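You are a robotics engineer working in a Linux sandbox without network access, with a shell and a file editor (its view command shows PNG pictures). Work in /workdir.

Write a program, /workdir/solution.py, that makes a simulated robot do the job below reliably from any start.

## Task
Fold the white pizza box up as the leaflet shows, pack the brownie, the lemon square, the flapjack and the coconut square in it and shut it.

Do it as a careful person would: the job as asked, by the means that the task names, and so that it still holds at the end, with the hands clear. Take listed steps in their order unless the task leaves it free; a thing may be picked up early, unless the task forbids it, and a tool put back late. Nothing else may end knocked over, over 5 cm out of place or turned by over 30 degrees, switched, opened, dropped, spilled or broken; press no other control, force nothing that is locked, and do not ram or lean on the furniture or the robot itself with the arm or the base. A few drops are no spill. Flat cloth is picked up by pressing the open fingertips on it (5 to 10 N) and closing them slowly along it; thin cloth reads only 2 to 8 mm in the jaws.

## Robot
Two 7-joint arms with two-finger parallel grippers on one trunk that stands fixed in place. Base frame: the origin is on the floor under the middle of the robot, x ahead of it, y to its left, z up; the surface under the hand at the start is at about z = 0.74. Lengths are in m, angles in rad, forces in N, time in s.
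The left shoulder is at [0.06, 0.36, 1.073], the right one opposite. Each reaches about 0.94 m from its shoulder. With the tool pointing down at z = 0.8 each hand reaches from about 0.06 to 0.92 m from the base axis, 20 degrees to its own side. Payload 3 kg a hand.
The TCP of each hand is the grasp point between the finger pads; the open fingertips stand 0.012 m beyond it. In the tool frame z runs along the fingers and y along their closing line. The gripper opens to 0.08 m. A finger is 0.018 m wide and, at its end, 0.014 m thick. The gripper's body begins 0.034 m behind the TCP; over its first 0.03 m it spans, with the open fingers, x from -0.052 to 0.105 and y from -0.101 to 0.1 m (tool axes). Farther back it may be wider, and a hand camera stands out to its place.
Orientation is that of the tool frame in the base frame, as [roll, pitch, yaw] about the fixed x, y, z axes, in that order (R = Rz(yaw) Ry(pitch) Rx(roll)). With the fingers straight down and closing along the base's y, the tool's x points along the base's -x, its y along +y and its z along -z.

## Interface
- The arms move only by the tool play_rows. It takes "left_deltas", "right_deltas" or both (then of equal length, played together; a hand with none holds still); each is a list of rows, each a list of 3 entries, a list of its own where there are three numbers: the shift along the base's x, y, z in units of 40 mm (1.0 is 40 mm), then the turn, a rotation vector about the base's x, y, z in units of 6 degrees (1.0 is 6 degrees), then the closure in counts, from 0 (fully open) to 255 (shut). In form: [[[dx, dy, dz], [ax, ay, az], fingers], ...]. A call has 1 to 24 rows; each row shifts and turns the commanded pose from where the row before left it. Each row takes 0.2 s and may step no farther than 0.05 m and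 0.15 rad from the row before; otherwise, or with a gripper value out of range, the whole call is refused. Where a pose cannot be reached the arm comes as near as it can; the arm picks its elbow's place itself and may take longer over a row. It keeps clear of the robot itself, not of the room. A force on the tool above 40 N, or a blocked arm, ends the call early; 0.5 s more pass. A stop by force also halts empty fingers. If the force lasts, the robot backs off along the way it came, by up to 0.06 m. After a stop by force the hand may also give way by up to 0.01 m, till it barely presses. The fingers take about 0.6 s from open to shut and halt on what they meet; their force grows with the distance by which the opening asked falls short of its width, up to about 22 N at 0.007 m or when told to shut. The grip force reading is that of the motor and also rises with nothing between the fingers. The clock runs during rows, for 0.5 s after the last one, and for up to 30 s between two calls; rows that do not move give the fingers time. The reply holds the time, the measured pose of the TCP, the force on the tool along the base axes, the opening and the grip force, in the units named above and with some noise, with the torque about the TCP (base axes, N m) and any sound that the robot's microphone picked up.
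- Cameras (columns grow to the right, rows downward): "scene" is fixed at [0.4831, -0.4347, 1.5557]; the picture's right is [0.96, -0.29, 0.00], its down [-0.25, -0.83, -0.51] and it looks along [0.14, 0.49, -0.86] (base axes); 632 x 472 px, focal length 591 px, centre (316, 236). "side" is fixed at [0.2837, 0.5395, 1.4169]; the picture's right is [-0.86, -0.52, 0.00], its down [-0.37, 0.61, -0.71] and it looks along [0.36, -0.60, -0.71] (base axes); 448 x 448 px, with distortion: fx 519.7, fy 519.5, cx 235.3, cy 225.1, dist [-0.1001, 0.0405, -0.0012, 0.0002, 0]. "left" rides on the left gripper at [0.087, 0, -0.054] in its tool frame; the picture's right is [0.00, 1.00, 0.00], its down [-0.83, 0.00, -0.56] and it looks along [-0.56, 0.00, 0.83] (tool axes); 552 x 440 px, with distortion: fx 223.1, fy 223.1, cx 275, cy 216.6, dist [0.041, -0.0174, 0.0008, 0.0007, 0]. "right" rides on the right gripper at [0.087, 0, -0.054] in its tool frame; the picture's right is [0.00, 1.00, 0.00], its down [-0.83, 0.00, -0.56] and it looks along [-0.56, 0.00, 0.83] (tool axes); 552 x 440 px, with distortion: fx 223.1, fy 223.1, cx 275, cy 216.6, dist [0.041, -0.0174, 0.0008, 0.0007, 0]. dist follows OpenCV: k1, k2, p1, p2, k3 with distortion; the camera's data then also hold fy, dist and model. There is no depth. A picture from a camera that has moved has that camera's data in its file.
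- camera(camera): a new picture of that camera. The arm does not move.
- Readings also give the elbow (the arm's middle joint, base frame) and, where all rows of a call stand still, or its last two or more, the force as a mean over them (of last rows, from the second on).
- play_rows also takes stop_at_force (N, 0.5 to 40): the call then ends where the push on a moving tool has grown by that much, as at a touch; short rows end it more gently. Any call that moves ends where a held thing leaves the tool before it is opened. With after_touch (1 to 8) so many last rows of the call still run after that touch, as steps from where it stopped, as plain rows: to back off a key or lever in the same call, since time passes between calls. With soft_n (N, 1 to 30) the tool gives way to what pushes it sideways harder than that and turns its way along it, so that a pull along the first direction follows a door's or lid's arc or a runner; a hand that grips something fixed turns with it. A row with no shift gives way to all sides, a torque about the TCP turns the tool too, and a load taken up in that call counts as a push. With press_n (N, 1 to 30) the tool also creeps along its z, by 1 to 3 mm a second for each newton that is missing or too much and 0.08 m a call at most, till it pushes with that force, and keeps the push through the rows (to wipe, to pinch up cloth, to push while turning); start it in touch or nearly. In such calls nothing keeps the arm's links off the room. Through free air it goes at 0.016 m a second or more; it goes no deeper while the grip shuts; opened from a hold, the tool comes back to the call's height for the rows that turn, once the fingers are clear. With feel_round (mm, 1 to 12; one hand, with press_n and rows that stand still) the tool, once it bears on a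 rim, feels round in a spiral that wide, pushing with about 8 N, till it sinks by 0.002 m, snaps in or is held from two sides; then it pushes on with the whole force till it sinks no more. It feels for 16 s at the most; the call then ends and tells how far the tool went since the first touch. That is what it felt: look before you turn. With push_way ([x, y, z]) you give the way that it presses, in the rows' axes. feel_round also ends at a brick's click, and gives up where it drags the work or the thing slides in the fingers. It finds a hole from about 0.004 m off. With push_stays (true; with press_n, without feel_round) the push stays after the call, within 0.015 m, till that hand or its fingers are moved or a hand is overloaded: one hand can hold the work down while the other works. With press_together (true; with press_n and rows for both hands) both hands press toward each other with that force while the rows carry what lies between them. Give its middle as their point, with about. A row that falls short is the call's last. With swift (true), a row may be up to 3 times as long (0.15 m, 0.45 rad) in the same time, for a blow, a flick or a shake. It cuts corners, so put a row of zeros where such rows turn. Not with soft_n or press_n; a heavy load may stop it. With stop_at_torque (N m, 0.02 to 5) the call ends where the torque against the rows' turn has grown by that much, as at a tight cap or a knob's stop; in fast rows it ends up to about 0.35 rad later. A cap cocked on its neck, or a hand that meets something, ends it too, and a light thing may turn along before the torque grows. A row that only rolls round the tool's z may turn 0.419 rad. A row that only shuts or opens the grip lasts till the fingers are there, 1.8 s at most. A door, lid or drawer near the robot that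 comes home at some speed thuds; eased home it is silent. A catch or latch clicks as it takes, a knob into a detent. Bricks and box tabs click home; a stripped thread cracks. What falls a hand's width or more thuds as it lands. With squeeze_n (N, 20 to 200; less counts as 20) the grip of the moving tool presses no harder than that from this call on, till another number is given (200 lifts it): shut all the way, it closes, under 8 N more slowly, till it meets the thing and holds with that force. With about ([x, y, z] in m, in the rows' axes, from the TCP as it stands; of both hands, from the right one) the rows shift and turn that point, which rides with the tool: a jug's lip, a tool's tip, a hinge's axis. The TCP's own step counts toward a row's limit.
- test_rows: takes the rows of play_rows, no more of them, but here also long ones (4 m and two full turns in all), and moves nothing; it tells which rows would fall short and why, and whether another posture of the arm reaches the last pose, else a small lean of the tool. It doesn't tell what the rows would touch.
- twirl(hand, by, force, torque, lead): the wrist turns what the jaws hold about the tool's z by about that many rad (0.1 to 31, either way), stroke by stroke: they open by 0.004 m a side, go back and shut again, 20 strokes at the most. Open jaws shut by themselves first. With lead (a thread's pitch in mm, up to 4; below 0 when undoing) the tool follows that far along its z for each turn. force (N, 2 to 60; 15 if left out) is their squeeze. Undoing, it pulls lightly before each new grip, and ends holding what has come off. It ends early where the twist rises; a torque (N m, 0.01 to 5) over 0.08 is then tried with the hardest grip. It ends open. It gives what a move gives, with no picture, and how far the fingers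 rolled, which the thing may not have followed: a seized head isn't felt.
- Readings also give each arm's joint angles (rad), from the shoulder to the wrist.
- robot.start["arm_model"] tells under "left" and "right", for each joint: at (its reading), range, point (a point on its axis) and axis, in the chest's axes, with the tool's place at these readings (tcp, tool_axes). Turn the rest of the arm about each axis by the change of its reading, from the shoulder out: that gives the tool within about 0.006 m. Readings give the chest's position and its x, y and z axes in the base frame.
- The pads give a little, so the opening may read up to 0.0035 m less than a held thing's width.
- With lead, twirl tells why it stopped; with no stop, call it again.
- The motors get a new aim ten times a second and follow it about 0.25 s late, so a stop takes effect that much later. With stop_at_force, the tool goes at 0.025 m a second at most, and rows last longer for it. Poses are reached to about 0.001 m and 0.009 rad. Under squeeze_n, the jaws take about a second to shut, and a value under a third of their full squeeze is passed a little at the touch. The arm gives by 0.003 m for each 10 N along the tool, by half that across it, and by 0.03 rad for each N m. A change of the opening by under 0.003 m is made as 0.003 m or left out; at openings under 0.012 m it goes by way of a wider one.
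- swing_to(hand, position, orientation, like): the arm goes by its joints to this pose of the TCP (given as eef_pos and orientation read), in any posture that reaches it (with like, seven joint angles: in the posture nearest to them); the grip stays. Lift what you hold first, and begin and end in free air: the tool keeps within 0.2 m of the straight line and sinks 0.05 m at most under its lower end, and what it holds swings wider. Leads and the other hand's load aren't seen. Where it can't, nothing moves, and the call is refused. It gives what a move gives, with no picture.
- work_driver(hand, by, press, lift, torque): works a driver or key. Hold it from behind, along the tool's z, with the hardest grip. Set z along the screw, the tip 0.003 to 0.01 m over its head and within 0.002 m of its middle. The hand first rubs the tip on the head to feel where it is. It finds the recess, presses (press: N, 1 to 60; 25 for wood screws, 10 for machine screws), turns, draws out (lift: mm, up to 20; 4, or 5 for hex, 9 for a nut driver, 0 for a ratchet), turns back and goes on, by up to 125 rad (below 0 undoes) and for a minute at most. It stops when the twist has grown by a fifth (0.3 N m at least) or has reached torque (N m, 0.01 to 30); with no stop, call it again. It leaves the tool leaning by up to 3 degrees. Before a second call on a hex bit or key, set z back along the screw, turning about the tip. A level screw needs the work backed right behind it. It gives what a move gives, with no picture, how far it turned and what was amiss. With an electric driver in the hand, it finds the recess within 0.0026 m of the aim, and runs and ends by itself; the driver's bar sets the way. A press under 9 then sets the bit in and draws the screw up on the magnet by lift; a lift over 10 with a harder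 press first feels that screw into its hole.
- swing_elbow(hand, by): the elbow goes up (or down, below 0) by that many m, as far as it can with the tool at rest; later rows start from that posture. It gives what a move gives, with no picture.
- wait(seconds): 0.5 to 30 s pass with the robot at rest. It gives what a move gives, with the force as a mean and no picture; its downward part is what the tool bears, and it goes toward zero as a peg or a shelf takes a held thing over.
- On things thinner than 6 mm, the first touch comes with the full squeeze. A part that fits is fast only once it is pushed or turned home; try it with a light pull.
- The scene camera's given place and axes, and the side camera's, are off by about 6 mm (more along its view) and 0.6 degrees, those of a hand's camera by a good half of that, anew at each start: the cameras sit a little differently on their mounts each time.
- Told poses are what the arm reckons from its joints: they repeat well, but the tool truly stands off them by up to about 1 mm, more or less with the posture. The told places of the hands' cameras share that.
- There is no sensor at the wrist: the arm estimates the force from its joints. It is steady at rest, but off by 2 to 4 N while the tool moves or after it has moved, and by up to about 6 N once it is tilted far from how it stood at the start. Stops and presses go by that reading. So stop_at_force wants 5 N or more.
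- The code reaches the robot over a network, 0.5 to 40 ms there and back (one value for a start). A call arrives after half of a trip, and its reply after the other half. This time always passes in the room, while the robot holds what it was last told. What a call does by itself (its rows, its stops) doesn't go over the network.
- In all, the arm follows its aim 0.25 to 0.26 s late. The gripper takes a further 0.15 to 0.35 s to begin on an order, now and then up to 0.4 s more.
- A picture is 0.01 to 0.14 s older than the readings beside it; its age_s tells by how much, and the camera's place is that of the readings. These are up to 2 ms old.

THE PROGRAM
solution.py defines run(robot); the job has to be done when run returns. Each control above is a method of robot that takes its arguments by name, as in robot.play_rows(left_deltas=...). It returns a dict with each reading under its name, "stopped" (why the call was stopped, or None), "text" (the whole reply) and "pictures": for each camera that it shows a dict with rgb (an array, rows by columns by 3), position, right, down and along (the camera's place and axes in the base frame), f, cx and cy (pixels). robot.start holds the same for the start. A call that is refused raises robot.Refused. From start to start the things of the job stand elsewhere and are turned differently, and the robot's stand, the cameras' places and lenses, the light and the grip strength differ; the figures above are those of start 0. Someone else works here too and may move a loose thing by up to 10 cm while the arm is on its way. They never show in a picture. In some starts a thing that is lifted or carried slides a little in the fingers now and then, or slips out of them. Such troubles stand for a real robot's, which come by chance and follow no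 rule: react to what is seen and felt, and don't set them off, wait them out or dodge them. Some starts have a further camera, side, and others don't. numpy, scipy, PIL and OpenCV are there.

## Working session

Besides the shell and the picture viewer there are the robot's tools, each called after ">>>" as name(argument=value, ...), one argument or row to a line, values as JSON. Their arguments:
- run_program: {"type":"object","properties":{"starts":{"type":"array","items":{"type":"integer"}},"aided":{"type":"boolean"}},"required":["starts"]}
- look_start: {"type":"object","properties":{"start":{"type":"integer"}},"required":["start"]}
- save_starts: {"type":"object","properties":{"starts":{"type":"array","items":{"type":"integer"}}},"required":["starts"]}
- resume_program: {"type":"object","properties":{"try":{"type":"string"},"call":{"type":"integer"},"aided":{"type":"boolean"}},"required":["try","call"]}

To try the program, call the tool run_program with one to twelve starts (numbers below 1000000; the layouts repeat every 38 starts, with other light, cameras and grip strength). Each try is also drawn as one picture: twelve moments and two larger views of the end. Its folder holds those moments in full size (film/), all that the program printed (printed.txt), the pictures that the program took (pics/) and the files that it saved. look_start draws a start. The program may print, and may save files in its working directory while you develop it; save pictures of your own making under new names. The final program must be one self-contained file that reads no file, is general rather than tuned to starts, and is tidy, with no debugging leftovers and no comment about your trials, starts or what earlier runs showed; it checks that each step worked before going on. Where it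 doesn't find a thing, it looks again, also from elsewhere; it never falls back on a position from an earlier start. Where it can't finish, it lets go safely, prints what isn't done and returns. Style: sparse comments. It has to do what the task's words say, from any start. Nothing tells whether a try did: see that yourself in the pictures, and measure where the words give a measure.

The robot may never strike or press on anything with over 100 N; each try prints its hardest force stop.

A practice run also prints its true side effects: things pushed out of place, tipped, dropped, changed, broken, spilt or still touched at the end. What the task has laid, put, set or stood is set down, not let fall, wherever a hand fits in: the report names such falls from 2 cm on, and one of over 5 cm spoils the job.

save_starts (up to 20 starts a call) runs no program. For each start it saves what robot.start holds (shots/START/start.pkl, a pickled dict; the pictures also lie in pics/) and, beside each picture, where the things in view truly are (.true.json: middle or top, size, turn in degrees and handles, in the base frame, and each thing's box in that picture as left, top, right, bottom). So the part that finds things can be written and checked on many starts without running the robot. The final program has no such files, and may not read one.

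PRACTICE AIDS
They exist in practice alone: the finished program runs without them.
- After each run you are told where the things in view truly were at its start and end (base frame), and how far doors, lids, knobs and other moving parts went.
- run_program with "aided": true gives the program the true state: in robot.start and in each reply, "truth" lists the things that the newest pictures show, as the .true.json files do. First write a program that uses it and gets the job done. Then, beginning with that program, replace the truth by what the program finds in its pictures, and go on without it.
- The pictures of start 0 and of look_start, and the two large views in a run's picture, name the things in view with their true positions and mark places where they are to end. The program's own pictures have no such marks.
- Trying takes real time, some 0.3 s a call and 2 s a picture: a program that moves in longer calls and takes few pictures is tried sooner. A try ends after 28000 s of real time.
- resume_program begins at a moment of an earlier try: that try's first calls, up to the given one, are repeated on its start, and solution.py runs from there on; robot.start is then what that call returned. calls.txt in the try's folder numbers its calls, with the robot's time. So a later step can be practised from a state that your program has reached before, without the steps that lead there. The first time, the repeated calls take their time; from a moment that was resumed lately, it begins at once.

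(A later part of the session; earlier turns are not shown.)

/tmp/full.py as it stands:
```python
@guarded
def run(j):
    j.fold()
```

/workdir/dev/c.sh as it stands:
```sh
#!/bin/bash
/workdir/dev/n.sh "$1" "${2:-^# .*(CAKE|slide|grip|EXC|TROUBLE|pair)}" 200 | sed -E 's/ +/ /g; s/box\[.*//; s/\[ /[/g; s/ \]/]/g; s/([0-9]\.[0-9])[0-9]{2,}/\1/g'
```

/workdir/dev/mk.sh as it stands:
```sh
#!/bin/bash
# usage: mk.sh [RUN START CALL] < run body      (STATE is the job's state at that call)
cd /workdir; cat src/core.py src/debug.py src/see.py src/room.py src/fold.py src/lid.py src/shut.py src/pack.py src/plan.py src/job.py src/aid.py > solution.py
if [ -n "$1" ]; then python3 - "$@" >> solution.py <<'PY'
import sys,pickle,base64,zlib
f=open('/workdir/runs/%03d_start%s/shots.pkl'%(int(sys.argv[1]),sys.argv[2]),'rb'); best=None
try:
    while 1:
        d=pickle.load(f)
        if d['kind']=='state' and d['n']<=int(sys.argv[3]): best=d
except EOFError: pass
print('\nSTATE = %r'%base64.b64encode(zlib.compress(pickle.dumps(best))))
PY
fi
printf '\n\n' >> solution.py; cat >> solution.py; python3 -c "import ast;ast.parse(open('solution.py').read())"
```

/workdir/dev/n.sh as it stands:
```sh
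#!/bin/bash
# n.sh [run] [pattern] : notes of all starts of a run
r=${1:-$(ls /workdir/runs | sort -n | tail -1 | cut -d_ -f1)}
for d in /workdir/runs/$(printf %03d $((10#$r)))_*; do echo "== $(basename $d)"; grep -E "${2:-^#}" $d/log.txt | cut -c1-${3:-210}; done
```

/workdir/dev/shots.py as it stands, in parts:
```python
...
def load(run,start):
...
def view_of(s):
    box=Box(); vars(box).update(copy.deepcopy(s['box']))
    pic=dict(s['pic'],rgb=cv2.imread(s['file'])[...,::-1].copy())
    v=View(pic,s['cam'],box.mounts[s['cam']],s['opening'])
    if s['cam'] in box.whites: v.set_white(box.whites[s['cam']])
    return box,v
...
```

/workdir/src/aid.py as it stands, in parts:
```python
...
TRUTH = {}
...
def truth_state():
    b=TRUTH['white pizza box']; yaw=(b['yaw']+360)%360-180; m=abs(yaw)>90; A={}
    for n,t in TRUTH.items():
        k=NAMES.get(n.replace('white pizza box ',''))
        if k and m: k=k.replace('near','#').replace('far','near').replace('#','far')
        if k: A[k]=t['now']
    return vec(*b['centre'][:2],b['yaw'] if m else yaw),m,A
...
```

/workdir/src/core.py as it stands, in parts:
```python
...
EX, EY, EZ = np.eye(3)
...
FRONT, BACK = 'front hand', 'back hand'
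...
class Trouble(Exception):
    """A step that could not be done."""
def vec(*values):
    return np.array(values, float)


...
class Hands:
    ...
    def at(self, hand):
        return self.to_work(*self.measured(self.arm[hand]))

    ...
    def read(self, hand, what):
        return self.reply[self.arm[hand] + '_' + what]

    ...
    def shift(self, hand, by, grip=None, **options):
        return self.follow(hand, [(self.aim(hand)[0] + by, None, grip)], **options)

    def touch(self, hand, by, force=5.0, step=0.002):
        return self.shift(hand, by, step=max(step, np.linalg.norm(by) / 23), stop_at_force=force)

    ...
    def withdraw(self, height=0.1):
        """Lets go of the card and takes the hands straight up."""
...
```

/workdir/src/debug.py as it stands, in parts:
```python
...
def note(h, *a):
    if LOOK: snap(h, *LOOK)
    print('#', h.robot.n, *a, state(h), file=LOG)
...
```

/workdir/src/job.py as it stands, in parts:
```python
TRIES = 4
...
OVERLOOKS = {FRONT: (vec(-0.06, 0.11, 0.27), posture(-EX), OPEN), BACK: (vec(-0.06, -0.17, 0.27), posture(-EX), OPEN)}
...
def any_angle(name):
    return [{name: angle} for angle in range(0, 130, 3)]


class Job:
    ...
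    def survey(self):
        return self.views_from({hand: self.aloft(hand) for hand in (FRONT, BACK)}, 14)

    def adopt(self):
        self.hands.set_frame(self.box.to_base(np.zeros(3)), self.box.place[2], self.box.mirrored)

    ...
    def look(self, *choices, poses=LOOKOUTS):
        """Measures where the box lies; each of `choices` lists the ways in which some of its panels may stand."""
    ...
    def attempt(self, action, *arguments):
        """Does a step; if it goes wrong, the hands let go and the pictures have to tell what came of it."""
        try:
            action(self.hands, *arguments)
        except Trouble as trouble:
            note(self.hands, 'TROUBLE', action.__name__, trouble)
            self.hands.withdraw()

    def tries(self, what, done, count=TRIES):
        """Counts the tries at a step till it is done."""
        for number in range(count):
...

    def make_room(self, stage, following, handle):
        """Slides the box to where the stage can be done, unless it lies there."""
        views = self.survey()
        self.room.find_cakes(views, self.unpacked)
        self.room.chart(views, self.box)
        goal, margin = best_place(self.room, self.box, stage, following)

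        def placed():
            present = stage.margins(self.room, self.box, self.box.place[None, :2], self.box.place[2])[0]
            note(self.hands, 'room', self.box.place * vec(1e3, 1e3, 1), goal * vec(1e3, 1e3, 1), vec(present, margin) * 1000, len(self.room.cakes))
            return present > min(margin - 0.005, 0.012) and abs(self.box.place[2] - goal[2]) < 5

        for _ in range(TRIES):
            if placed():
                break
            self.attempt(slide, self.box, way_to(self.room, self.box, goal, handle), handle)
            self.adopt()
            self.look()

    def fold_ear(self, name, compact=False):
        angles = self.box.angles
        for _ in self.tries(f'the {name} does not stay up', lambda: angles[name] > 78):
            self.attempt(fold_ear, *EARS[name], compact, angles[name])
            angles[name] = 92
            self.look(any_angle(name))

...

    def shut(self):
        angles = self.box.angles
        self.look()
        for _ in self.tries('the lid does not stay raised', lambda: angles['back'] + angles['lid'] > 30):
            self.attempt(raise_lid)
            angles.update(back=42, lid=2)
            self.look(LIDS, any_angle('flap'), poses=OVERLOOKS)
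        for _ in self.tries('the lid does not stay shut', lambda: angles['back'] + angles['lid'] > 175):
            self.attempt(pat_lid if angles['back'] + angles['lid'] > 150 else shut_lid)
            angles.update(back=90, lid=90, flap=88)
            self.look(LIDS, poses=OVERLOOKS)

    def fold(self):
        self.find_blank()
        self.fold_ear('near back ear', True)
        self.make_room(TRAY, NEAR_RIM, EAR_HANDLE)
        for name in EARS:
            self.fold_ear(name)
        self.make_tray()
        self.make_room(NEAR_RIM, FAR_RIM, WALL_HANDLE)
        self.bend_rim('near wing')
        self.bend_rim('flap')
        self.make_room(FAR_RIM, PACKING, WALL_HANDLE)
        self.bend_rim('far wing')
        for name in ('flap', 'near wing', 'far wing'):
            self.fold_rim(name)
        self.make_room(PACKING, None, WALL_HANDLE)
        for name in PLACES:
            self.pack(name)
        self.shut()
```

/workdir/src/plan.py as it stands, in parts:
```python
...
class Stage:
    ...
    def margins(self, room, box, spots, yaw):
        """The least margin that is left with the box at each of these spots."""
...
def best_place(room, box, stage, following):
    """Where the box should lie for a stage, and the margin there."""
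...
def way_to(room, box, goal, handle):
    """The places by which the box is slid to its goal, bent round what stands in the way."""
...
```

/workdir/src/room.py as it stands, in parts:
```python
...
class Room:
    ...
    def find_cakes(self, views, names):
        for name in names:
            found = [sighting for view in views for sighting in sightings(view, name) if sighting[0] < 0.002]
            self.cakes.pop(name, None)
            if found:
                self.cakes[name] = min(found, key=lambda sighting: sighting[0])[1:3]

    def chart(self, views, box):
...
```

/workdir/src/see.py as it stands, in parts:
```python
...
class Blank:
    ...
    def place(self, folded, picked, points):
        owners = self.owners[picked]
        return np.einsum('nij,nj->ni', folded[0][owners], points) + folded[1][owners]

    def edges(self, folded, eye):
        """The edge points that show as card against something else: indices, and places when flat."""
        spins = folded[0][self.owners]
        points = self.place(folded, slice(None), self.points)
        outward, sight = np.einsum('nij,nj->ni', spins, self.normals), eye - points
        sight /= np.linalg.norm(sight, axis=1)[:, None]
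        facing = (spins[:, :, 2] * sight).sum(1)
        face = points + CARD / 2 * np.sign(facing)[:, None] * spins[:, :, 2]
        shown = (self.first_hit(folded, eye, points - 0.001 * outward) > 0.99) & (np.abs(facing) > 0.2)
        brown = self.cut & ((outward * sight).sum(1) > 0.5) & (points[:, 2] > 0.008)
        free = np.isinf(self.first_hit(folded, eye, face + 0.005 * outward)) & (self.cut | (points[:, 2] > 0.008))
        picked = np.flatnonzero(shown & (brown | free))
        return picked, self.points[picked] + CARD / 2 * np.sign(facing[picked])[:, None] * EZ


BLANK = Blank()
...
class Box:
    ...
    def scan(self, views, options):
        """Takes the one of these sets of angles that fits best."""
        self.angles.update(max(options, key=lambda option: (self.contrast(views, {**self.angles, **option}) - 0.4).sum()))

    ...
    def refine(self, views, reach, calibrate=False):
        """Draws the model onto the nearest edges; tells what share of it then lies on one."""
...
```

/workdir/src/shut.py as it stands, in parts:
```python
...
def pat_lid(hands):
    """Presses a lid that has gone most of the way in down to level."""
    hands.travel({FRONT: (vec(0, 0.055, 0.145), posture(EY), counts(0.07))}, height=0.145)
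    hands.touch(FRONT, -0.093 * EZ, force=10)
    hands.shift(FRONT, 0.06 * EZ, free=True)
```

View /workdir/pics/v.png

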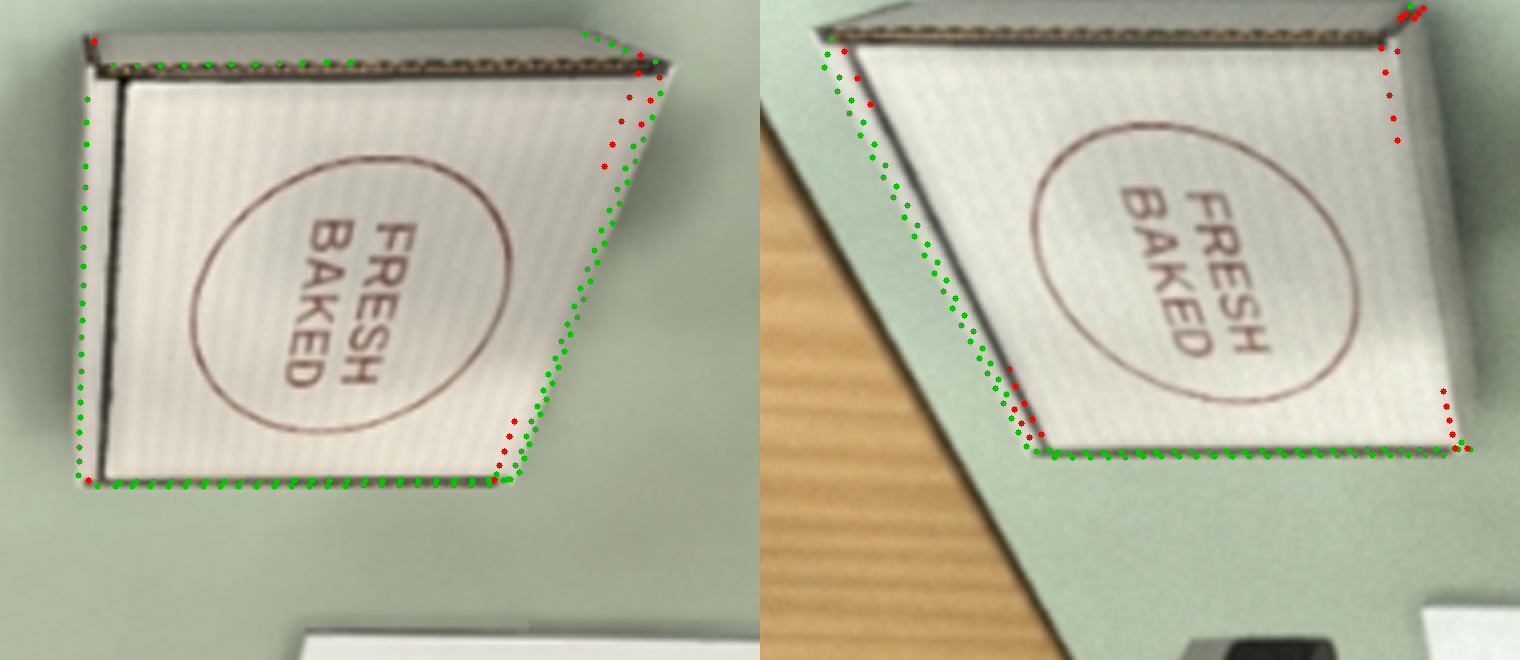

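```bash
cd /workdir; cat > /tmp/lid.py <<'EOF'
import sys
exec(open('/workdir/dev/shots.py').read())
src=open('/workdir/src/see.py').read()
LIDS = [{'back': back, 'lid': lid} for back in range(0, 95, 6) for lid in range(0, 95, 6) if back >= lid - 6]
LIDS2 = [{'back': back, 'lid': lid} for back in range(4, 95, 6) for lid in range(1, 95, 6) if back >= lid - 6 and back < 90]
for tol, lids, fix in ((0.99, LIDS2, 0), (0.998, LIDS, 0), (0.998, LIDS2, 0), (0.998, LIDS2, 1)):
    exec(src.replace('> 0.99) & (np.abs(facing)', '> %s) & (np.abs(facing)' % tol))
    res=[]
    for st in (39,40,41,42,47,48,49,50,55,66,52):
        shots, states = load(79, st)
        box = view_of(shots[-1])[0]; V=[view_of(s)[1] for s in shots[-2:]]
        TRUTH.clear(); TRUTH.update(shots[-1]['truth']); tp,m,A = truth_state()
        box.angles.update(back=88, lid=91)
        if fix: box.fixed = set(BLANK.names) - {'back','lid'}
        box.refine(V, 12); box.scan(V, lids); share=[box.refine(V, r) for r in (6,3)][-1]
        res.append('%.0f/%.2f/%.0f' % (box.angles['back']+box.angles['lid']-A['back']-A['lid'], share, np.abs(box.place-tp)[:2].max()*1000))
    print(tol, lids is LIDS2, fix, *res, flush=True)
EOF
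time python3 /tmp/lid.py
```

```text
0.99 True 0 -1/0.76/1 -1/0.77/1 -2/0.78/2 -1/0.79/1 -1/0.81/2 -2/0.77/1 -2/0.80/3 -1/0.77/1 -1/0.77/2 -0/0.79/1 0/0.73/1
0.998 False 0 -3/0.83/2 -3/0.80/3 -2/0.90/2 -3/0.82/2 -1/0.91/1 -4/0.84/2 -5/0.87/5 -4/0.83/2 -3/0.86/3 -3/0.83/1 1/0.77/2
0.998 True 0 -1/0.92/1 -1/0.91/2 -2/0.90/2 -0/0.91/1 -1/0.91/1 -1/0.89/1 -2/0.92/3 -1/0.91/1 -1/0.93/2 0/0.91/1 0/0.81/1
0.998 True 1 -1/0.92/1 -1/0.91/2 -2/0.90/2 -0/0.91/1 -1/0.91/1 -1/0.89/1 -2/0.92/3 -1/0.91/1 -1/0.93/2 0/0.91/1 1/0.80/1
real	0m55.474s
user	0m55.372s
sys	0m0.243s
```

```bash
cd /workdir; python3 - <<'EOF'
p='src/see.py'; s=open(p).read()
s=s.replace('> 0.99) & (np.abs(facing)', '> 0.998) & (np.abs(facing)'); open(p,'w').write(s)
p='src/shut.py'; s=open(p).read()
s=s.replace('''    hands.touch(FRONT, -0.093 * EZ, force=10)
    hands.shift(FRONT, 0.06 * EZ, free=True)
''','''    hands.touch(FRONT, -0.093 * EZ, force=10)
    if hands.at(FRONT)[0][2] > 0.056:
        raise Trouble('the lid does not go down')
    hands.shift(FRONT, 0.06 * EZ, free=True)
''')
open(p,'w').write(s)
p='src/job.py'; s=open(p).read()
s=s.replace("LIDS = [{'back': back, 'lid': lid} for back in range(0, 95, 6) for lid in range(0, 95, 6) if back >= lid - 6]",
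"LIDS = [{'back': back, 'lid': lid} for back in range(4, 90, 6) for lid in range(1, 95, 6) if back >= lid - 6]")
s=s.replace('''            action(self.hands, *arguments)
        except Trouble as trouble:
            note(self.hands, 'TROUBLE', action.__name__, trouble)
            self.hands.withdraw()
''','''            action(self.hands, *arguments)
        except Trouble as trouble:
            note(self.hands, 'TROUBLE', action.__name__, trouble)
            self.hands.withdraw()
            return False
        return True
''')
i=s.index("    def shut(self):"); k=s.index("    def fold(self):")
s=s[:i]+'''    def shut(self):
        angles, level = self.box.angles, False

        def lid():
            return angles['back'] + angles['lid']

        self.look()
        for _ in self.tries('the lid does not stay raised', lambda: lid() > 30):
            self.attempt(raise_lid)
            angles.update(back=40, lid=1)
            self.look(LIDS, any_angle('flap'), poses=OVERLOOKS)
        for _ in self.tries('the lid does not stay shut', lambda: level and lid() > 172, TRIES + 1):
            if lid() > 150:
                level = self.attempt(pat_lid)
            else:
                self.attempt(shut_lid)
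                angles.update(back=88, lid=91)
            self.look(LIDS, any_angle('flap'), poses=OVERLOOKS)

'''+s[k:]
open(p,'w').write(s)
EOF
cat > /tmp/mv.py <<'EOF'
import pickle,glob,numpy as np
for d in sorted(glob.glob('/workdir/runs/0[5-9]*')):
    try: f=open(d+'/shots.pkl','rb')
    except OSError: continue
    last={}
    try:
        while 1:
            x=pickle.load(f)
            if x['kind']!='shot': continue
            for n,t in x['truth'].items():
                if 'centre' not in t or ('pizza box' in n): continue
                c=np.array(t['centre'])
                if n in last and np.linalg.norm(c-last[n])>0.012 and c[2]<0.765 and last[n][2]<0.765 and 'move_cake' not in x['who'][:3]: print(d[-11:],x['n'],n,last[n],c,x['who'][:4])
                last[n]=c
    except EOFError: pass
EOF
python3 /tmp/mv.py | head -20
```

```text
079_start52 34 brownie [0.787 0.015 0.761] [0.742 0.025 0.761] ['view', 'views_from', 'look', 'look']
079_start52 34 lemon square [0.789 0.097 0.761] [0.756 0.105 0.761] ['view', 'views_from', 'look', 'look']
079_start52 34 flapjack [0.791 0.179 0.761] [0.771 0.186 0.761] ['view', 'views_from', 'look', 'look']
079_start52 67 brownie [0.741 0.025 0.761] [0.758 0.017 0.761] ['view', 'views_from', 'look', 'look']
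079_start52 67 lemon square [0.756 0.106 0.761] [0.768 0.099 0.761] ['view', 'views_from', 'look', 'look']
079_start52 144 brownie [0.758 0.017 0.761] [0.8   0.01  0.756] ['view', 'views_from', 'look', 'look']
079_start52 144 lemon square [0.768 0.099 0.761] [0.79  0.095 0.759] ['view', 'views_from', 'look', 'look']
079_start52 144 flapjack [0.78 0.18 0.76] [0.823 0.172 0.756] ['view', 'views_from', 'look', 'look']
079_start52 144 coconut square [0.794 0.26  0.76 ] [0.833 0.254 0.756] ['view', 'views_from', 'look', 'look']
```

View /workdir/runs/079_start52/film.png

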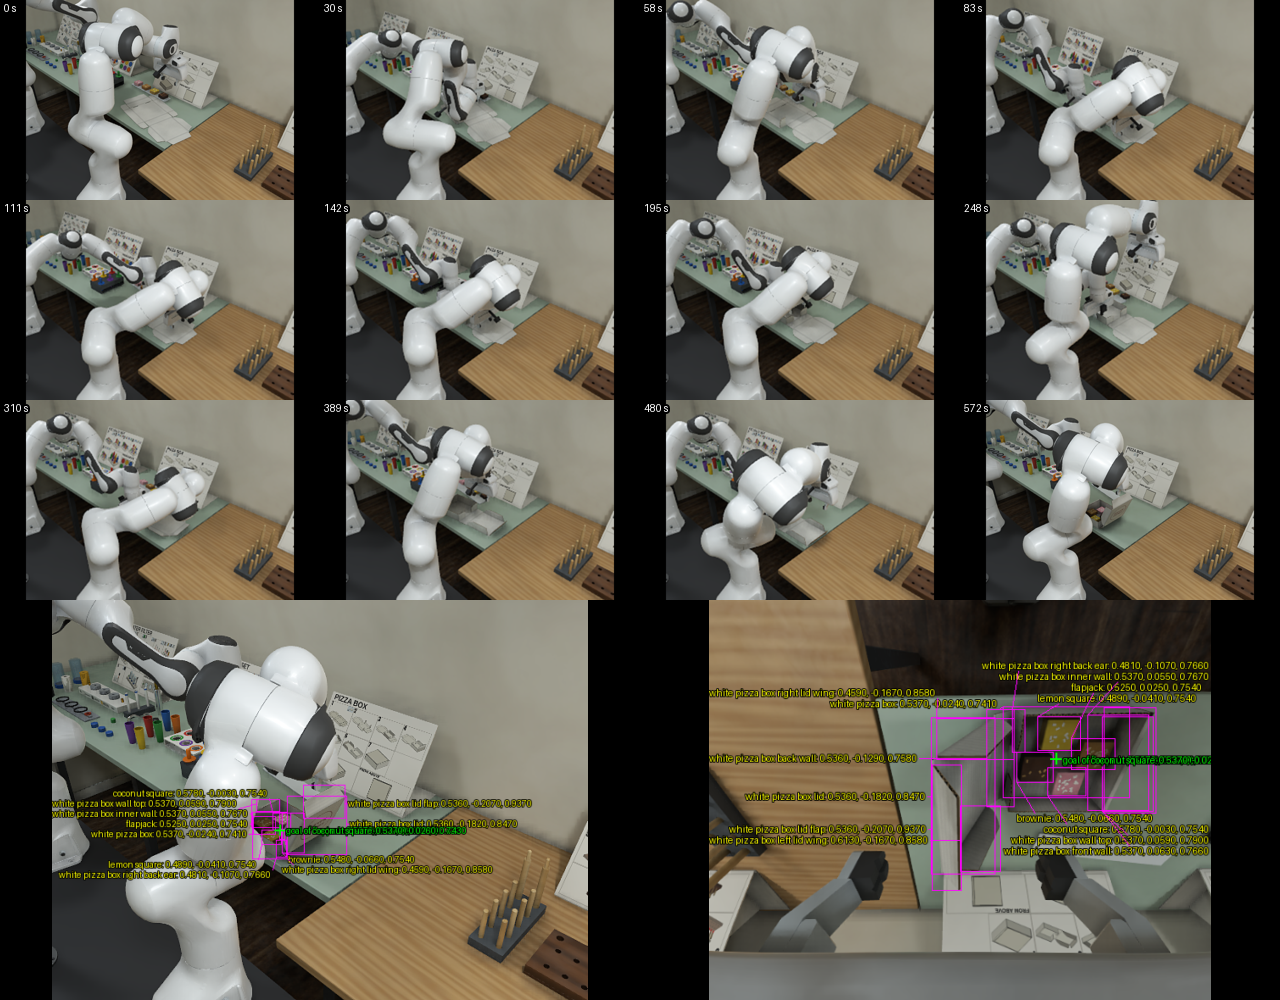

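```bash
cd /workdir; grep -E '^# [0-9]+ (room|LOOK|BLANK|sides|half|rolled|clicks|CAKE)' runs/079_start52/log.txt | sed -E 's/ +/ /g; s/box\[.*//' | cut -c1-130 | head -34; python3 - <<'EOF'
import pickle,numpy as np
f=open('/workdir/runs/079_start52/shots.pkl','rb'); last=None
try:
    while 1:
        x=pickle.load(f)
        if x['kind']=='shot':
            t=x['truth'].get('narrow platter')
            if t:
                c=(t['centre'],t['yaw'],t['tilt'])
                if c!=last: print(x['n'],c, t.get('size'))
                last=c
except EOFError: pass
EOF
```

```text
# 11 BLANK 16s share 0.88 err [ 1.4 -0.3 -0.4] {} [31, 18]
# 23 LOOK ['near back ear'] 38s share 0.87 err [ 0.8 -0.2 -0.1] {} [30, 18]
# 28 room [619.8 -17.2 -13.1] [592. -30. 0.] [-28.3 20. ] 4 
# 35 LOOK [] 58s share 0.88 err [1. 0. 0.3] {} [27, 20]
# 35 room [595. -33. -1.7] [592. -30. 0.] [13.9 20. ] 4 
# 45 LOOK ['far back ear'] 78s share 0.90 err [ 1.1 -0.2 -0.4] {'far back ear': '90/0'} [27, 23]
# 56 LOOK ['near front ear'] 98s share 0.88 err [ 1.8 0.1 -0.4] {'far back ear': '90/0', 'near front ear': '84/89'} [30, 21]
# 68 LOOK ['far front ear'] 120s share 0.89 err [ 0.6 -0.3 0.3] {'far back ear': '90/0', 'near front ear': '84/89'} [21, 20]
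# 84 sides 
# 91 half rolled 
# 95 rolled 
# 142 clicks 2 
# 145 LOOK [] 235s share 0.85 err [ 1. 0.3 -0.5] {'far back ear': '89/0'} [16, 18]
# 150 room [595. -33.7 -1.5] [580. 26. 4.] [10.4 20. ] 2 
# 156 LOOK [] 255s share 0.87 err [1.1 0.4 0.2] {'far back ear': '89/0'} [19, 23]
# 156 room [581.1 26.4 4.2] [580. 26. 4.] [20. 20.] 2 
# 170 LOOK ['near wing'] 277s share 0.87 err [0.4 0.4 0.4] {'far back ear': '89/0'} [18, 19]
# 183 LOOK ['flap'] 298s share 0.88 err [ 0.8 0.3 -0.4] {'far back ear': '89/0', 'flap': '20/0'} [18, 19]
# 188 room [581.8 27.3 4.6] [596. 34. 0.] [20. 20.] 2 
# 201 LOOK ['far wing'] 328s share 0.90 err [ 0.2 0.3 -0. ] {'far wing': '16/0', 'far back ear': '89/0'} [18, 23]
# 212 LOOK ['flap'] 347s share 0.85 err [ 1.4 0.9 -0.2] {'far wing': '16/0', 'far back ear': '89/0', 'flap': '56/23'} [18, 23]
# 224 LOOK ['near wing'] 368s share 0.83 err [ 1.2 1.3 -0.2] {'far wing': '16/0', 'far back ear': '88/0', 'flap': '54/23'} [18, 21
# 234 LOOK ['far wing'] 389s share 0.80 err [ 1.1 0.6 -0.4] {'far back ear': '89/0', 'flap': '53/23'} [18, 20]
# 239 room [579.1 31.6 4.6] [536. -22. 0.] [-12.1 20. ] 4 
# 247 LOOK [] 412s share 0.79 err [1.7 1.8 0. ] {'far back ear': '88/0', 'flap': '54/59'} [18, 20]
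# 247 room [536.7 -22.2 0. ] [536. -22. 0.] [20. 20.] 4 
# 253 CAKE brown at [263.3 32.1 16. ] tilt 11 err [-0.2 -0.1 1. ] 1 misfit 1.0
# 258 CAKE brown at [263.3 32.1 16. ] tilt 11 err [ 3.1 -0.3 -3.5] 1 misfit 1.3
# 266 CAKE brown at [262.3 32.1 27. ] tilt 12 hand [267.5 31.4 20.2]
# 268 CAKE brown at [ 10.3 -46.9 87. ] tilt 22 hand [ 10.3 -51.1 79.6]
# 275 CAKE brown at [ 10.3 -42.9 14. ] tilt 0 err [ 0.5 -1.4 0. ] 0 misfit 0.4
# 278 CAKE lemon at [253.4 117.1 19. ] tilt 0 err [ 4.3 0.3 -2. ] 0 misfit 0.7
# 281 CAKE lemon at [253.4 117.1 19. ] tilt 0 err [ 2.4 -0.1 -0.4] 0 misfit 0.9
# 287 CAKE lemon at [254.4 118.1 31. ] tilt 0 hand [255.7 117.9 26.4]
253 ([0.769, 0.14, 0.744], 82.0, 0) [0.33, 0.062, 0.008]
```

```bash
cd /workdir; python3 - <<'EOF'
p='src/job.py'; s=open(p).read()
i=s.index("    def make_room("); k=s.index("    def fold_ear(")
s=s[:i]+'''    def make_room(self, stage, following, handle):
        """Slides the box to where the stage can be done, unless it lies there."""
        box, room = self.box, self.room
        for ample, askew in ((0.012, 5), (0.005, 10), (0.002, 10), (0, 10)):
            views = self.survey()
            room.find_cakes(views, self.unpacked)
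            room.chart(views, box)
            goal, best = best_place(room, box, stage, following)
            margin = stage.margins(room, box, box.place[None, :2], box.place[2])[0]
            note(self.hands, 'room', box.place * vec(1e3, 1e3, 1), goal * vec(1e3, 1e3, 1), vec(margin, best) * 1000, len(room.cakes))
            if margin > min(best - 0.005, ample) and abs(box.place[2] - goal[2]) < askew:
                return
            self.attempt(slide, box, way_to(room, box, goal, handle), handle)
            self.adopt()
            self.look()

'''+s[k:]
open(p,'w').write(s)
EOF
dev/mk.sh < /tmp/full.py
```

```text
(no output)
```

>>> run_program(
  starts=[52,63],
  aided=true,
)

```text
start 52: the program ran to its end; ended at 685 s after 417 calls; force stops 0; side effects: none; picture: runs/081_start52/film.png
truly, at the start (base frame, m): white pizza box middle [0.62, -0.019, 0.742], turned 168.0 degrees; brownie middle [0.787, 0.015, 0.761], turned 87.0 degrees; white pizza box inside top [0.62, -0.02, 0.743], turned 168.0 degrees; lemon square middle [0.789, 0.097, 0.761], turned 91.0 degrees; flapjack middle [0.791, 0.179, 0.761], turned 85.0 degrees; coconut square middle [0.793, 0.261, 0.761], turned 89.0 degrees; blue lolly stick middle [0.563, 0.377, 0.797], turned -90.0 degrees; orange lolly stick middle [0.563, 0.453, 0.797], turned -90.0 degrees; purple lolly stick middle [0.638, 0.377, 0.797], turned -90.0 degrees; yellow lolly stick middle [0.638, 0.453, 0.797], turned -90.0 degrees; white pizza box lid middle [0.574, -0.23, 0.742], turned to 0.0 degrees (shut 90.0, open 0.0); white pizza box back wall middle [0.597, -0.127, 0.742], turned to -0.0 degrees (shut 90.0, open 0.0); white pizza box left lid wing middle [0.667, -0.254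, 0.742], turned to -0.0 degrees (shut 90.0, open 0.0); green lolly stick middle [0.713, 0.377, 0.797], turned -90.0 degrees; white pizza box left back ear middle [0.7, -0.149, 0.742], turned to 0.0 degrees (shut 90.0, open 0.0); stick holder middle [0.638, 0.415, 0.769], turned -90.0 degrees
truly, at the end (base frame, m): white pizza box middle [0.538, -0.02, 0.741], turned -180.0 degrees; brownie middle [0.549, -0.071, 0.754], turned 0.0 degrees; white pizza box inside top [0.538, -0.022, 0.743], turned -180.0 degrees; lemon square middle [0.491, -0.039, 0.754], turned 90.0 degrees; flapjack middle [0.525, 0.024, 0.754], turned 0.0 degrees; coconut square middle [0.585, -0.001, 0.754], turned 90.0 degrees; white pizza box wall top middle [0.538, 0.063, 0.79], turned to 78.3 degrees (shut 90.0, open 0.0); white pizza box right front ear middle [0.485, 0.063, 0.766], turned to 89.6 degrees (shut 90.0, open 0.0); white pizza box lid flap middle [0.538, 0.055, 0.772], turned to 88.1 degrees (shut 90.0, open 0.0); white pizza box inner wall middle [0.538, 0.059, 0.767], turned to 100.7 degrees (shut 90.0, open 0.0); white pizza box front wall middle [0.538, 0.066, 0.766], turned to 89.5 degrees (shut 90.0, open 0.0); white pizza box lid middle [0.538, -0.027, 0.791], turned to 91.4 degrees (shut 90.0, open 0.0); white pizza box right back ear middle [0.483, -0.103, 0.766], turned to 91.1 degrees (shut 90.0, open 0.0); white pizza box back wall middle [0.538, -0.108, 0.766], turned to 87.7 degrees (shut 90.0, open 0.0); white pizza box right lid wing middle [0.461, -0.024, 0.772], turned to 89.2 degrees (shut 90.0, open 0.0); white pizza box right side middle [0.456, -0.021, 0.766], turned to 89.0 degrees (shut 90.0, open 0.0)
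truly, parts that move: white pizza box lid turns from 90 (shut) to 0 (open) degrees: 0 at the start, -23.8 to 91.4 on the way, 91.4 at the end; white pizza box back wall turns from 90 (shut) to 0 (open) degrees: -0 at the start, -11.8 to 90.6 on the way, 87.7 at the end; white pizza box left lid wing turns from 90 (shut) to 0 (open) degrees: -0 at the start, -0.1 to 167.8 on the way, 92.6 at the end; white pizza box left back ear turns from 90 (shut) to 0 (open) degrees: 0 at the start, 0 to 164.1 on the way, 91.1 at the end; white pizza box lid flap turns from 90 (shut) to 0 (open) degrees: -0 at the start, -0.1 to 109 on the way, 88.1 at the end; white pizza box front wall turns from 90 (shut) to 0 (open) degrees: -0 at the start, -0.1 to 90.6 on the way, 89.5 at the end; white pizza box wall top turns from 90 (shut) to 0 (open) degrees: -0 at the start, -0 to 80.6 on the way, 78.3 at the end; white pizza box inner wall turns from 90 (shut) to 0 (open) degrees: -0 at the start, -0 to 138.2 on the way, 100.7 at the end

start 63: the program ran to its end; ended at 866 s after 724 calls; force stops 0; side effects: none; picture: runs/081_start63/film.png
truly, at the start (base frame, m): white pizza box middle [0.617, -0.068, 0.742], turned -167.0 degrees; brownie middle [0.788, 0.06, 0.759], turned -83.0 degrees; white pizza box inside top [0.617, -0.069, 0.743], turned -167.0 degrees; lemon square middle [0.8, -0.021, 0.759], turned -79.0 degrees; flapjack middle [0.812, -0.102, 0.759], turned -85.0 degrees; coconut square middle [0.825, -0.183, 0.759], turned -81.0 degrees; blue lolly stick middle [0.613, 0.227, 0.797], turned -90.0 degrees; orange lolly stick middle [0.613, 0.303, 0.797], turned -90.0 degrees; purple lolly stick middle [0.688, 0.227, 0.797],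 turned -90.0 degrees; white pizza box inner wall middle [0.581, 0.093, 0.742], turned to 0.0 degrees (shut 90.0, open 0.0); white pizza box wall top middle [0.586, 0.067, 0.742], turned to 0.0 degrees (shut 90.0, open 0.0); yellow lolly stick middle [0.688, 0.303, 0.797], turned -90.0 degrees; white pizza box right front ear middle [0.489, 0.019, 0.742], turned to 0.0 degrees (shut 90.0, open 0.0); stick holder middle [0.688, 0.265, 0.769], turned -90.0 degrees; white pizza box front wall middle [0.592, 0.04, 0.742], turned to 0.0 degrees (shut 90.0, open 0.0); green lolly stick middle [0.763, 0.227, 0.797], turned -90.0 degrees
truly, at the end (base frame, m): white pizza box middle [0.571, -0.215, 0.742], turned -172.0 degrees; brownie middle [0.79, 0.059, 0.759], turned -88.0 degrees; white pizza box inside top [0.572, -0.217, 0.743], turned -172.0 degrees; lemon square middle [0.8, -0.021, 0.759], turned -79.0 degrees; flapjack middle [0.812, -0.102, 0.759], turned -85.0 degrees; coconut square middle [0.825, -0.183, 0.759], turned -81.0 degrees; orange lolly stick middle [0.613, 0.303, 0.797], turned -90.0 degrees; blue lolly stick middle [0.613, 0.227, 0.797], turned -90.0 degrees; yellow lolly stick middle [0.688, 0.303, 0.797], turned -90.0 degrees; purple lolly stick middle [0.688, 0.227, 0.797], turned -90.0 degrees; red lolly stick middle [0.763, 0.303, 0.797], turned -90.0 degrees; green lolly stick middle [0.763, 0.227, 0.797], turned -90.0 degrees; stick holder middle [0.688, 0.265, 0.769], turned -90.0 degrees; white pizza box left back ear middle [0.637, -0.29, 0.766], turned to 90.2 degrees (shut 90.0, open 0.0); white pizza box right back ear middle [0.528, -0.306, 0.766], turned to 87.7 degrees (shut 90.0, open 0.0); white pizza box wall top middle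 [0.56, -0.132, 0.79], turned to 78.3 degrees (shut 90.0, open 0.0)
truly, parts that move: white pizza box inner wall turns from 90 (shut) to 0 (open) degrees: 0 at the start, 0 to 137.2 on the way, 100.7 at the end; white pizza box wall top turns from 90 (shut) to 0 (open) degrees: 0 at the start, 0 to 80 on the way, 78.3 at the end; white pizza box right front ear turns from 90 (shut) to 0 (open) degrees: 0 at the start, 0 to 162.2 on the way, 89.6 at the end; white pizza box front wall turns from 90 (shut) to 0 (open) degrees: 0 at the start, -0.2 to 90.6 on the way, 89.5 at the end; white pizza box right lid wing turns from 90 (shut) to 0 (open) degrees: 0 at the start, -0.1 to 171.1 on the way, 94.7 at the end; white pizza box lid turns from 90 (shut) to 0 (open) degrees: 0.1 at the start, -16.1 to 1 on the way, -1.7 at the end; white pizza box right back ear turns from 90 (shut) to 0 (open) degrees: -0 at the start, -0 to 166.2 on the way, 87.7 at the end; white pizza box back wall turns from 90 (shut) to 0 (open) degrees: -0.1 at the start, -14.2 to 1.5 on the way, 1.3 at the end
<run_path>.Trouble: the brownie is not in the box
```

```bash
cd /workdir; dev/c.sh "" '^# .*(EXC|LOST|TROUBLE|blocked|room|grip|LOOK ..back)' | cut -c1-170; sed -i "s/0\[5-9\]\*/'+__import__('sys').argv[1]+'*/" /tmp/mv.py; python3 /tmp/mv.py 081
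```

```text
== 081_start52
# 29 room [620.8 -17.2 -13.2] [592. -22. 0.] [-28.3 20.] 4 
# 39 room [595.8 -27.4 -2.6] [584. -30. 0.] [4. 20.] 4 
# 52 room [585.2 -31.2 -0.6] [572. -30. 0.] [4. 20.] 4 
# 144 room [583.2 -32.6 -0.2] [600. -14. 0.] [4. 20.] 4 
# 155 room [600.9 -13.6 0.2] [600. -14. 0.] [20. 20.] 4 
# 190 room [602.4 -14.5 -0.] [572. 42. 4.] [0. 20.] 4 
# 201 room [572.9 42.4 4.2] [572. 42. 4.] [24. 20.] 4 
# 259 room [571.1 48.2 3.9] [536. -22. 0.] [8.6 20.] 4 
# 271 room [536.7 -22.9 0.3] [536. -22. 0.] [20. 20.] 4 
# 280 grip brownie front hand -14 0 [10. -50. 1000.] 
# 304 grip lemon square front hand -10 0 [-46. -18. 0.] 
# 328 grip flapjack front hand -14 0 [-14. 42. 1000.] 
# 352 grip coconut square front hand -11 0 [46. 20. 0.] 
# 388 LOOK ['back', 'flap'] 630s share 0.87 err [1.8 0.5 0.1] {'lid': '5/-0', 'back': '33/37', 'far wing': '88/93'} [19, 19]
# 410 LOOK ['back', 'flap'] 670s share 0.90 err [-0.1 -0. 0.2] {'far wing': '88/93', 'flap': '75/89'} [15, 20]
# 417 LOOK ['back', 'flap'] 684s share 0.88 err [-0.4 -0. 0.3] {'far wing': '88/93', 'flap': '74/88', 'near back ear': '87/91'} [15, 20]
== 081_start63
# 30 room [616.4 -67.2 12.1] [608. -126. 8.] [-12. 12.] 4 
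# 41 room [607.9 -124.6 7.9] [608. -126. 8.] [12. 12.] 4 
# 132 room [609.1 -124.5 8.] [608. -30. 0.] [-24.3 20.] 4 
# 144 room [607.1 -30.2 -0.] [608. -30. 0.] [16. 20.] 4 
# 179 room [607.6 -30. -0.9] [552. -78. 0.] [2.2 20.] 4 
# 192 room [552.9 -77.8 -0.1] [560. -30. 4.] [-8. 20.] 4 
# 204 room [560.6 -29.7 3.9] [552. -70. 0.] [20. 20.] 4 
# 261 room [559.1 -25.7 3.5] [572. -214. 8.] [-8. 15.6] 4 
# 275 room [572.2 -214.6 7.5] [568. -214. 8.] [13.4 16.] 4 
# 307 grip brownie front hand -1 0 [10. -50. 1000.] 
# 321 TROUBLE left hand out of reach, approached as far as the arm can: row 21 (row 21: the arm is stretched; short by 0.0 m and 0.07 rad) 
# 364 grip brownie front hand -2 0 [10. -50. 1000.] 
# 377 TROUBLE left hand out of reach, approached as far as the arm can: row 21 (row 21: the arm is stretched; short by 0.0 m and 0.07 rad) 
# 422 grip brownie front hand -3 0 [10. -50. 1000.] 
# 435 TROUBLE left hand out of reach, approached as far as the arm can: row 21 (row 21: the arm is stretched; short by 0.01 m and 0.0 rad) 
# 479 grip brownie front hand -4 0 [10. -50. 1000.] 
# 492 TROUBLE left hand out of reach, approached as far as the arm can: row 21 (row 21: the arm is stretched; short by 0.0 m and 0.07 rad) 
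# 536 grip brownie front hand -4 0 [10. -50. 1000.] 
# 549 TROUBLE left hand out of reach, approached as far as the arm can: row 21 (row 21: the arm is stretched; short by 0.01 m and 0.0 rad) 
# 593 grip brownie front hand -5 0 [10. -50. 1000.] 
# 606 TROUBLE left hand out of reach, approached as far as the arm can: row 21 (row 21: the arm is stretched; short by 0.0 m and 0.07 rad) 
# 644 grip brownie front hand -5 0 [10. -50. 1000.] 
# 657 TROUBLE left hand out of reach, approached as far as the arm can: row 21 (row 21: the arm is stretched; short by 0.0 m and 0.07 rad) 
# 700 grip brownie front hand -5 0 [10. -50. 1000.] 
# 713 TROUBLE left hand out of reach, approached as far as the arm can: row 21 (row 21: the arm is stretched; short by 0.0 m and 0.07 rad) 
# EXC [('1858', 'run'), ('1778', 'fold'), ('1733', 'pack'), ('1558', 'tries')] <run_path>.Trouble: the brownie is not in the box
081_start52 35 brownie [0.788 0.015 0.761] [0.744 0.027 0.761] ['view', 'views_from', 'look', 'look']
081_start52 35 lemon square [0.789 0.097 0.761] [0.758 0.107 0.761] ['view', 'views_from', 'look', 'look']
081_start52 35 flapjack [0.791 0.179 0.761] [0.772 0.188 0.761] ['view', 'views_from', 'look', 'look']
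081_start52 46 brownie [0.744 0.027 0.761] [0.73  0.028 0.761] ['view', 'views_from', 'look', 'look']
081_start52 86 brownie [0.729 0.028 0.762] [0.745 0.021 0.761] ['view', 'views_from', 'look', 'look']
081_start52 86 lemon square [0.747 0.108 0.761] [0.758 0.101 0.761] ['view', 'views_from', 'look', 'look']
```

```bash
cd /workdir; ls; wc -l src/*.py; cat dev/mk.sh; cat /tmp/full.py
```

```text
dev
pics
runs
shots
solution.py
src
src_ctx5
start0
   74 src/aid.py
  295 src/core.py
   60 src/debug.py
  207 src/fold.py
  321 src/job.py
   63 src/lid.py
  184 src/pack.py
  106 src/plan.py
  140 src/room.py
  314 src/see.py
   89 src/shut.py
 1853 total
#!/bin/bash
# usage: mk.sh [RUN START CALL] < run body      (STATE is the job's state at that call)
cd /workdir; cat src/core.py src/debug.py src/see.py src/room.py src/fold.py src/lid.py src/shut.py src/pack.py src/plan.py src/job.py src/aid.py > solution.py
if [ -n "$1" ]; then python3 - "$@" >> solution.py <<'PY'
import sys,pickle,base64,zlib
f=open('/workdir/runs/%03d_start%s/shots.pkl'%(int(sys.argv[1]),sys.argv[2]),'rb'); best=None
try:
    while 1:
        d=pickle.load(f)
        if d['kind']=='state' and d['n']<=int(sys.argv[3]): best=d
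except EOFError: pass
print('\nSTATE = %r'%base64.b64encode(zlib.compress(pickle.dumps(best))))
PY
fi
printf '\n\n' >> solution.py; cat >> solution.py; python3 -c "import ast;ast.parse(open('solution.py').read())"
@guarded
def run(j):
    j.fold()
```

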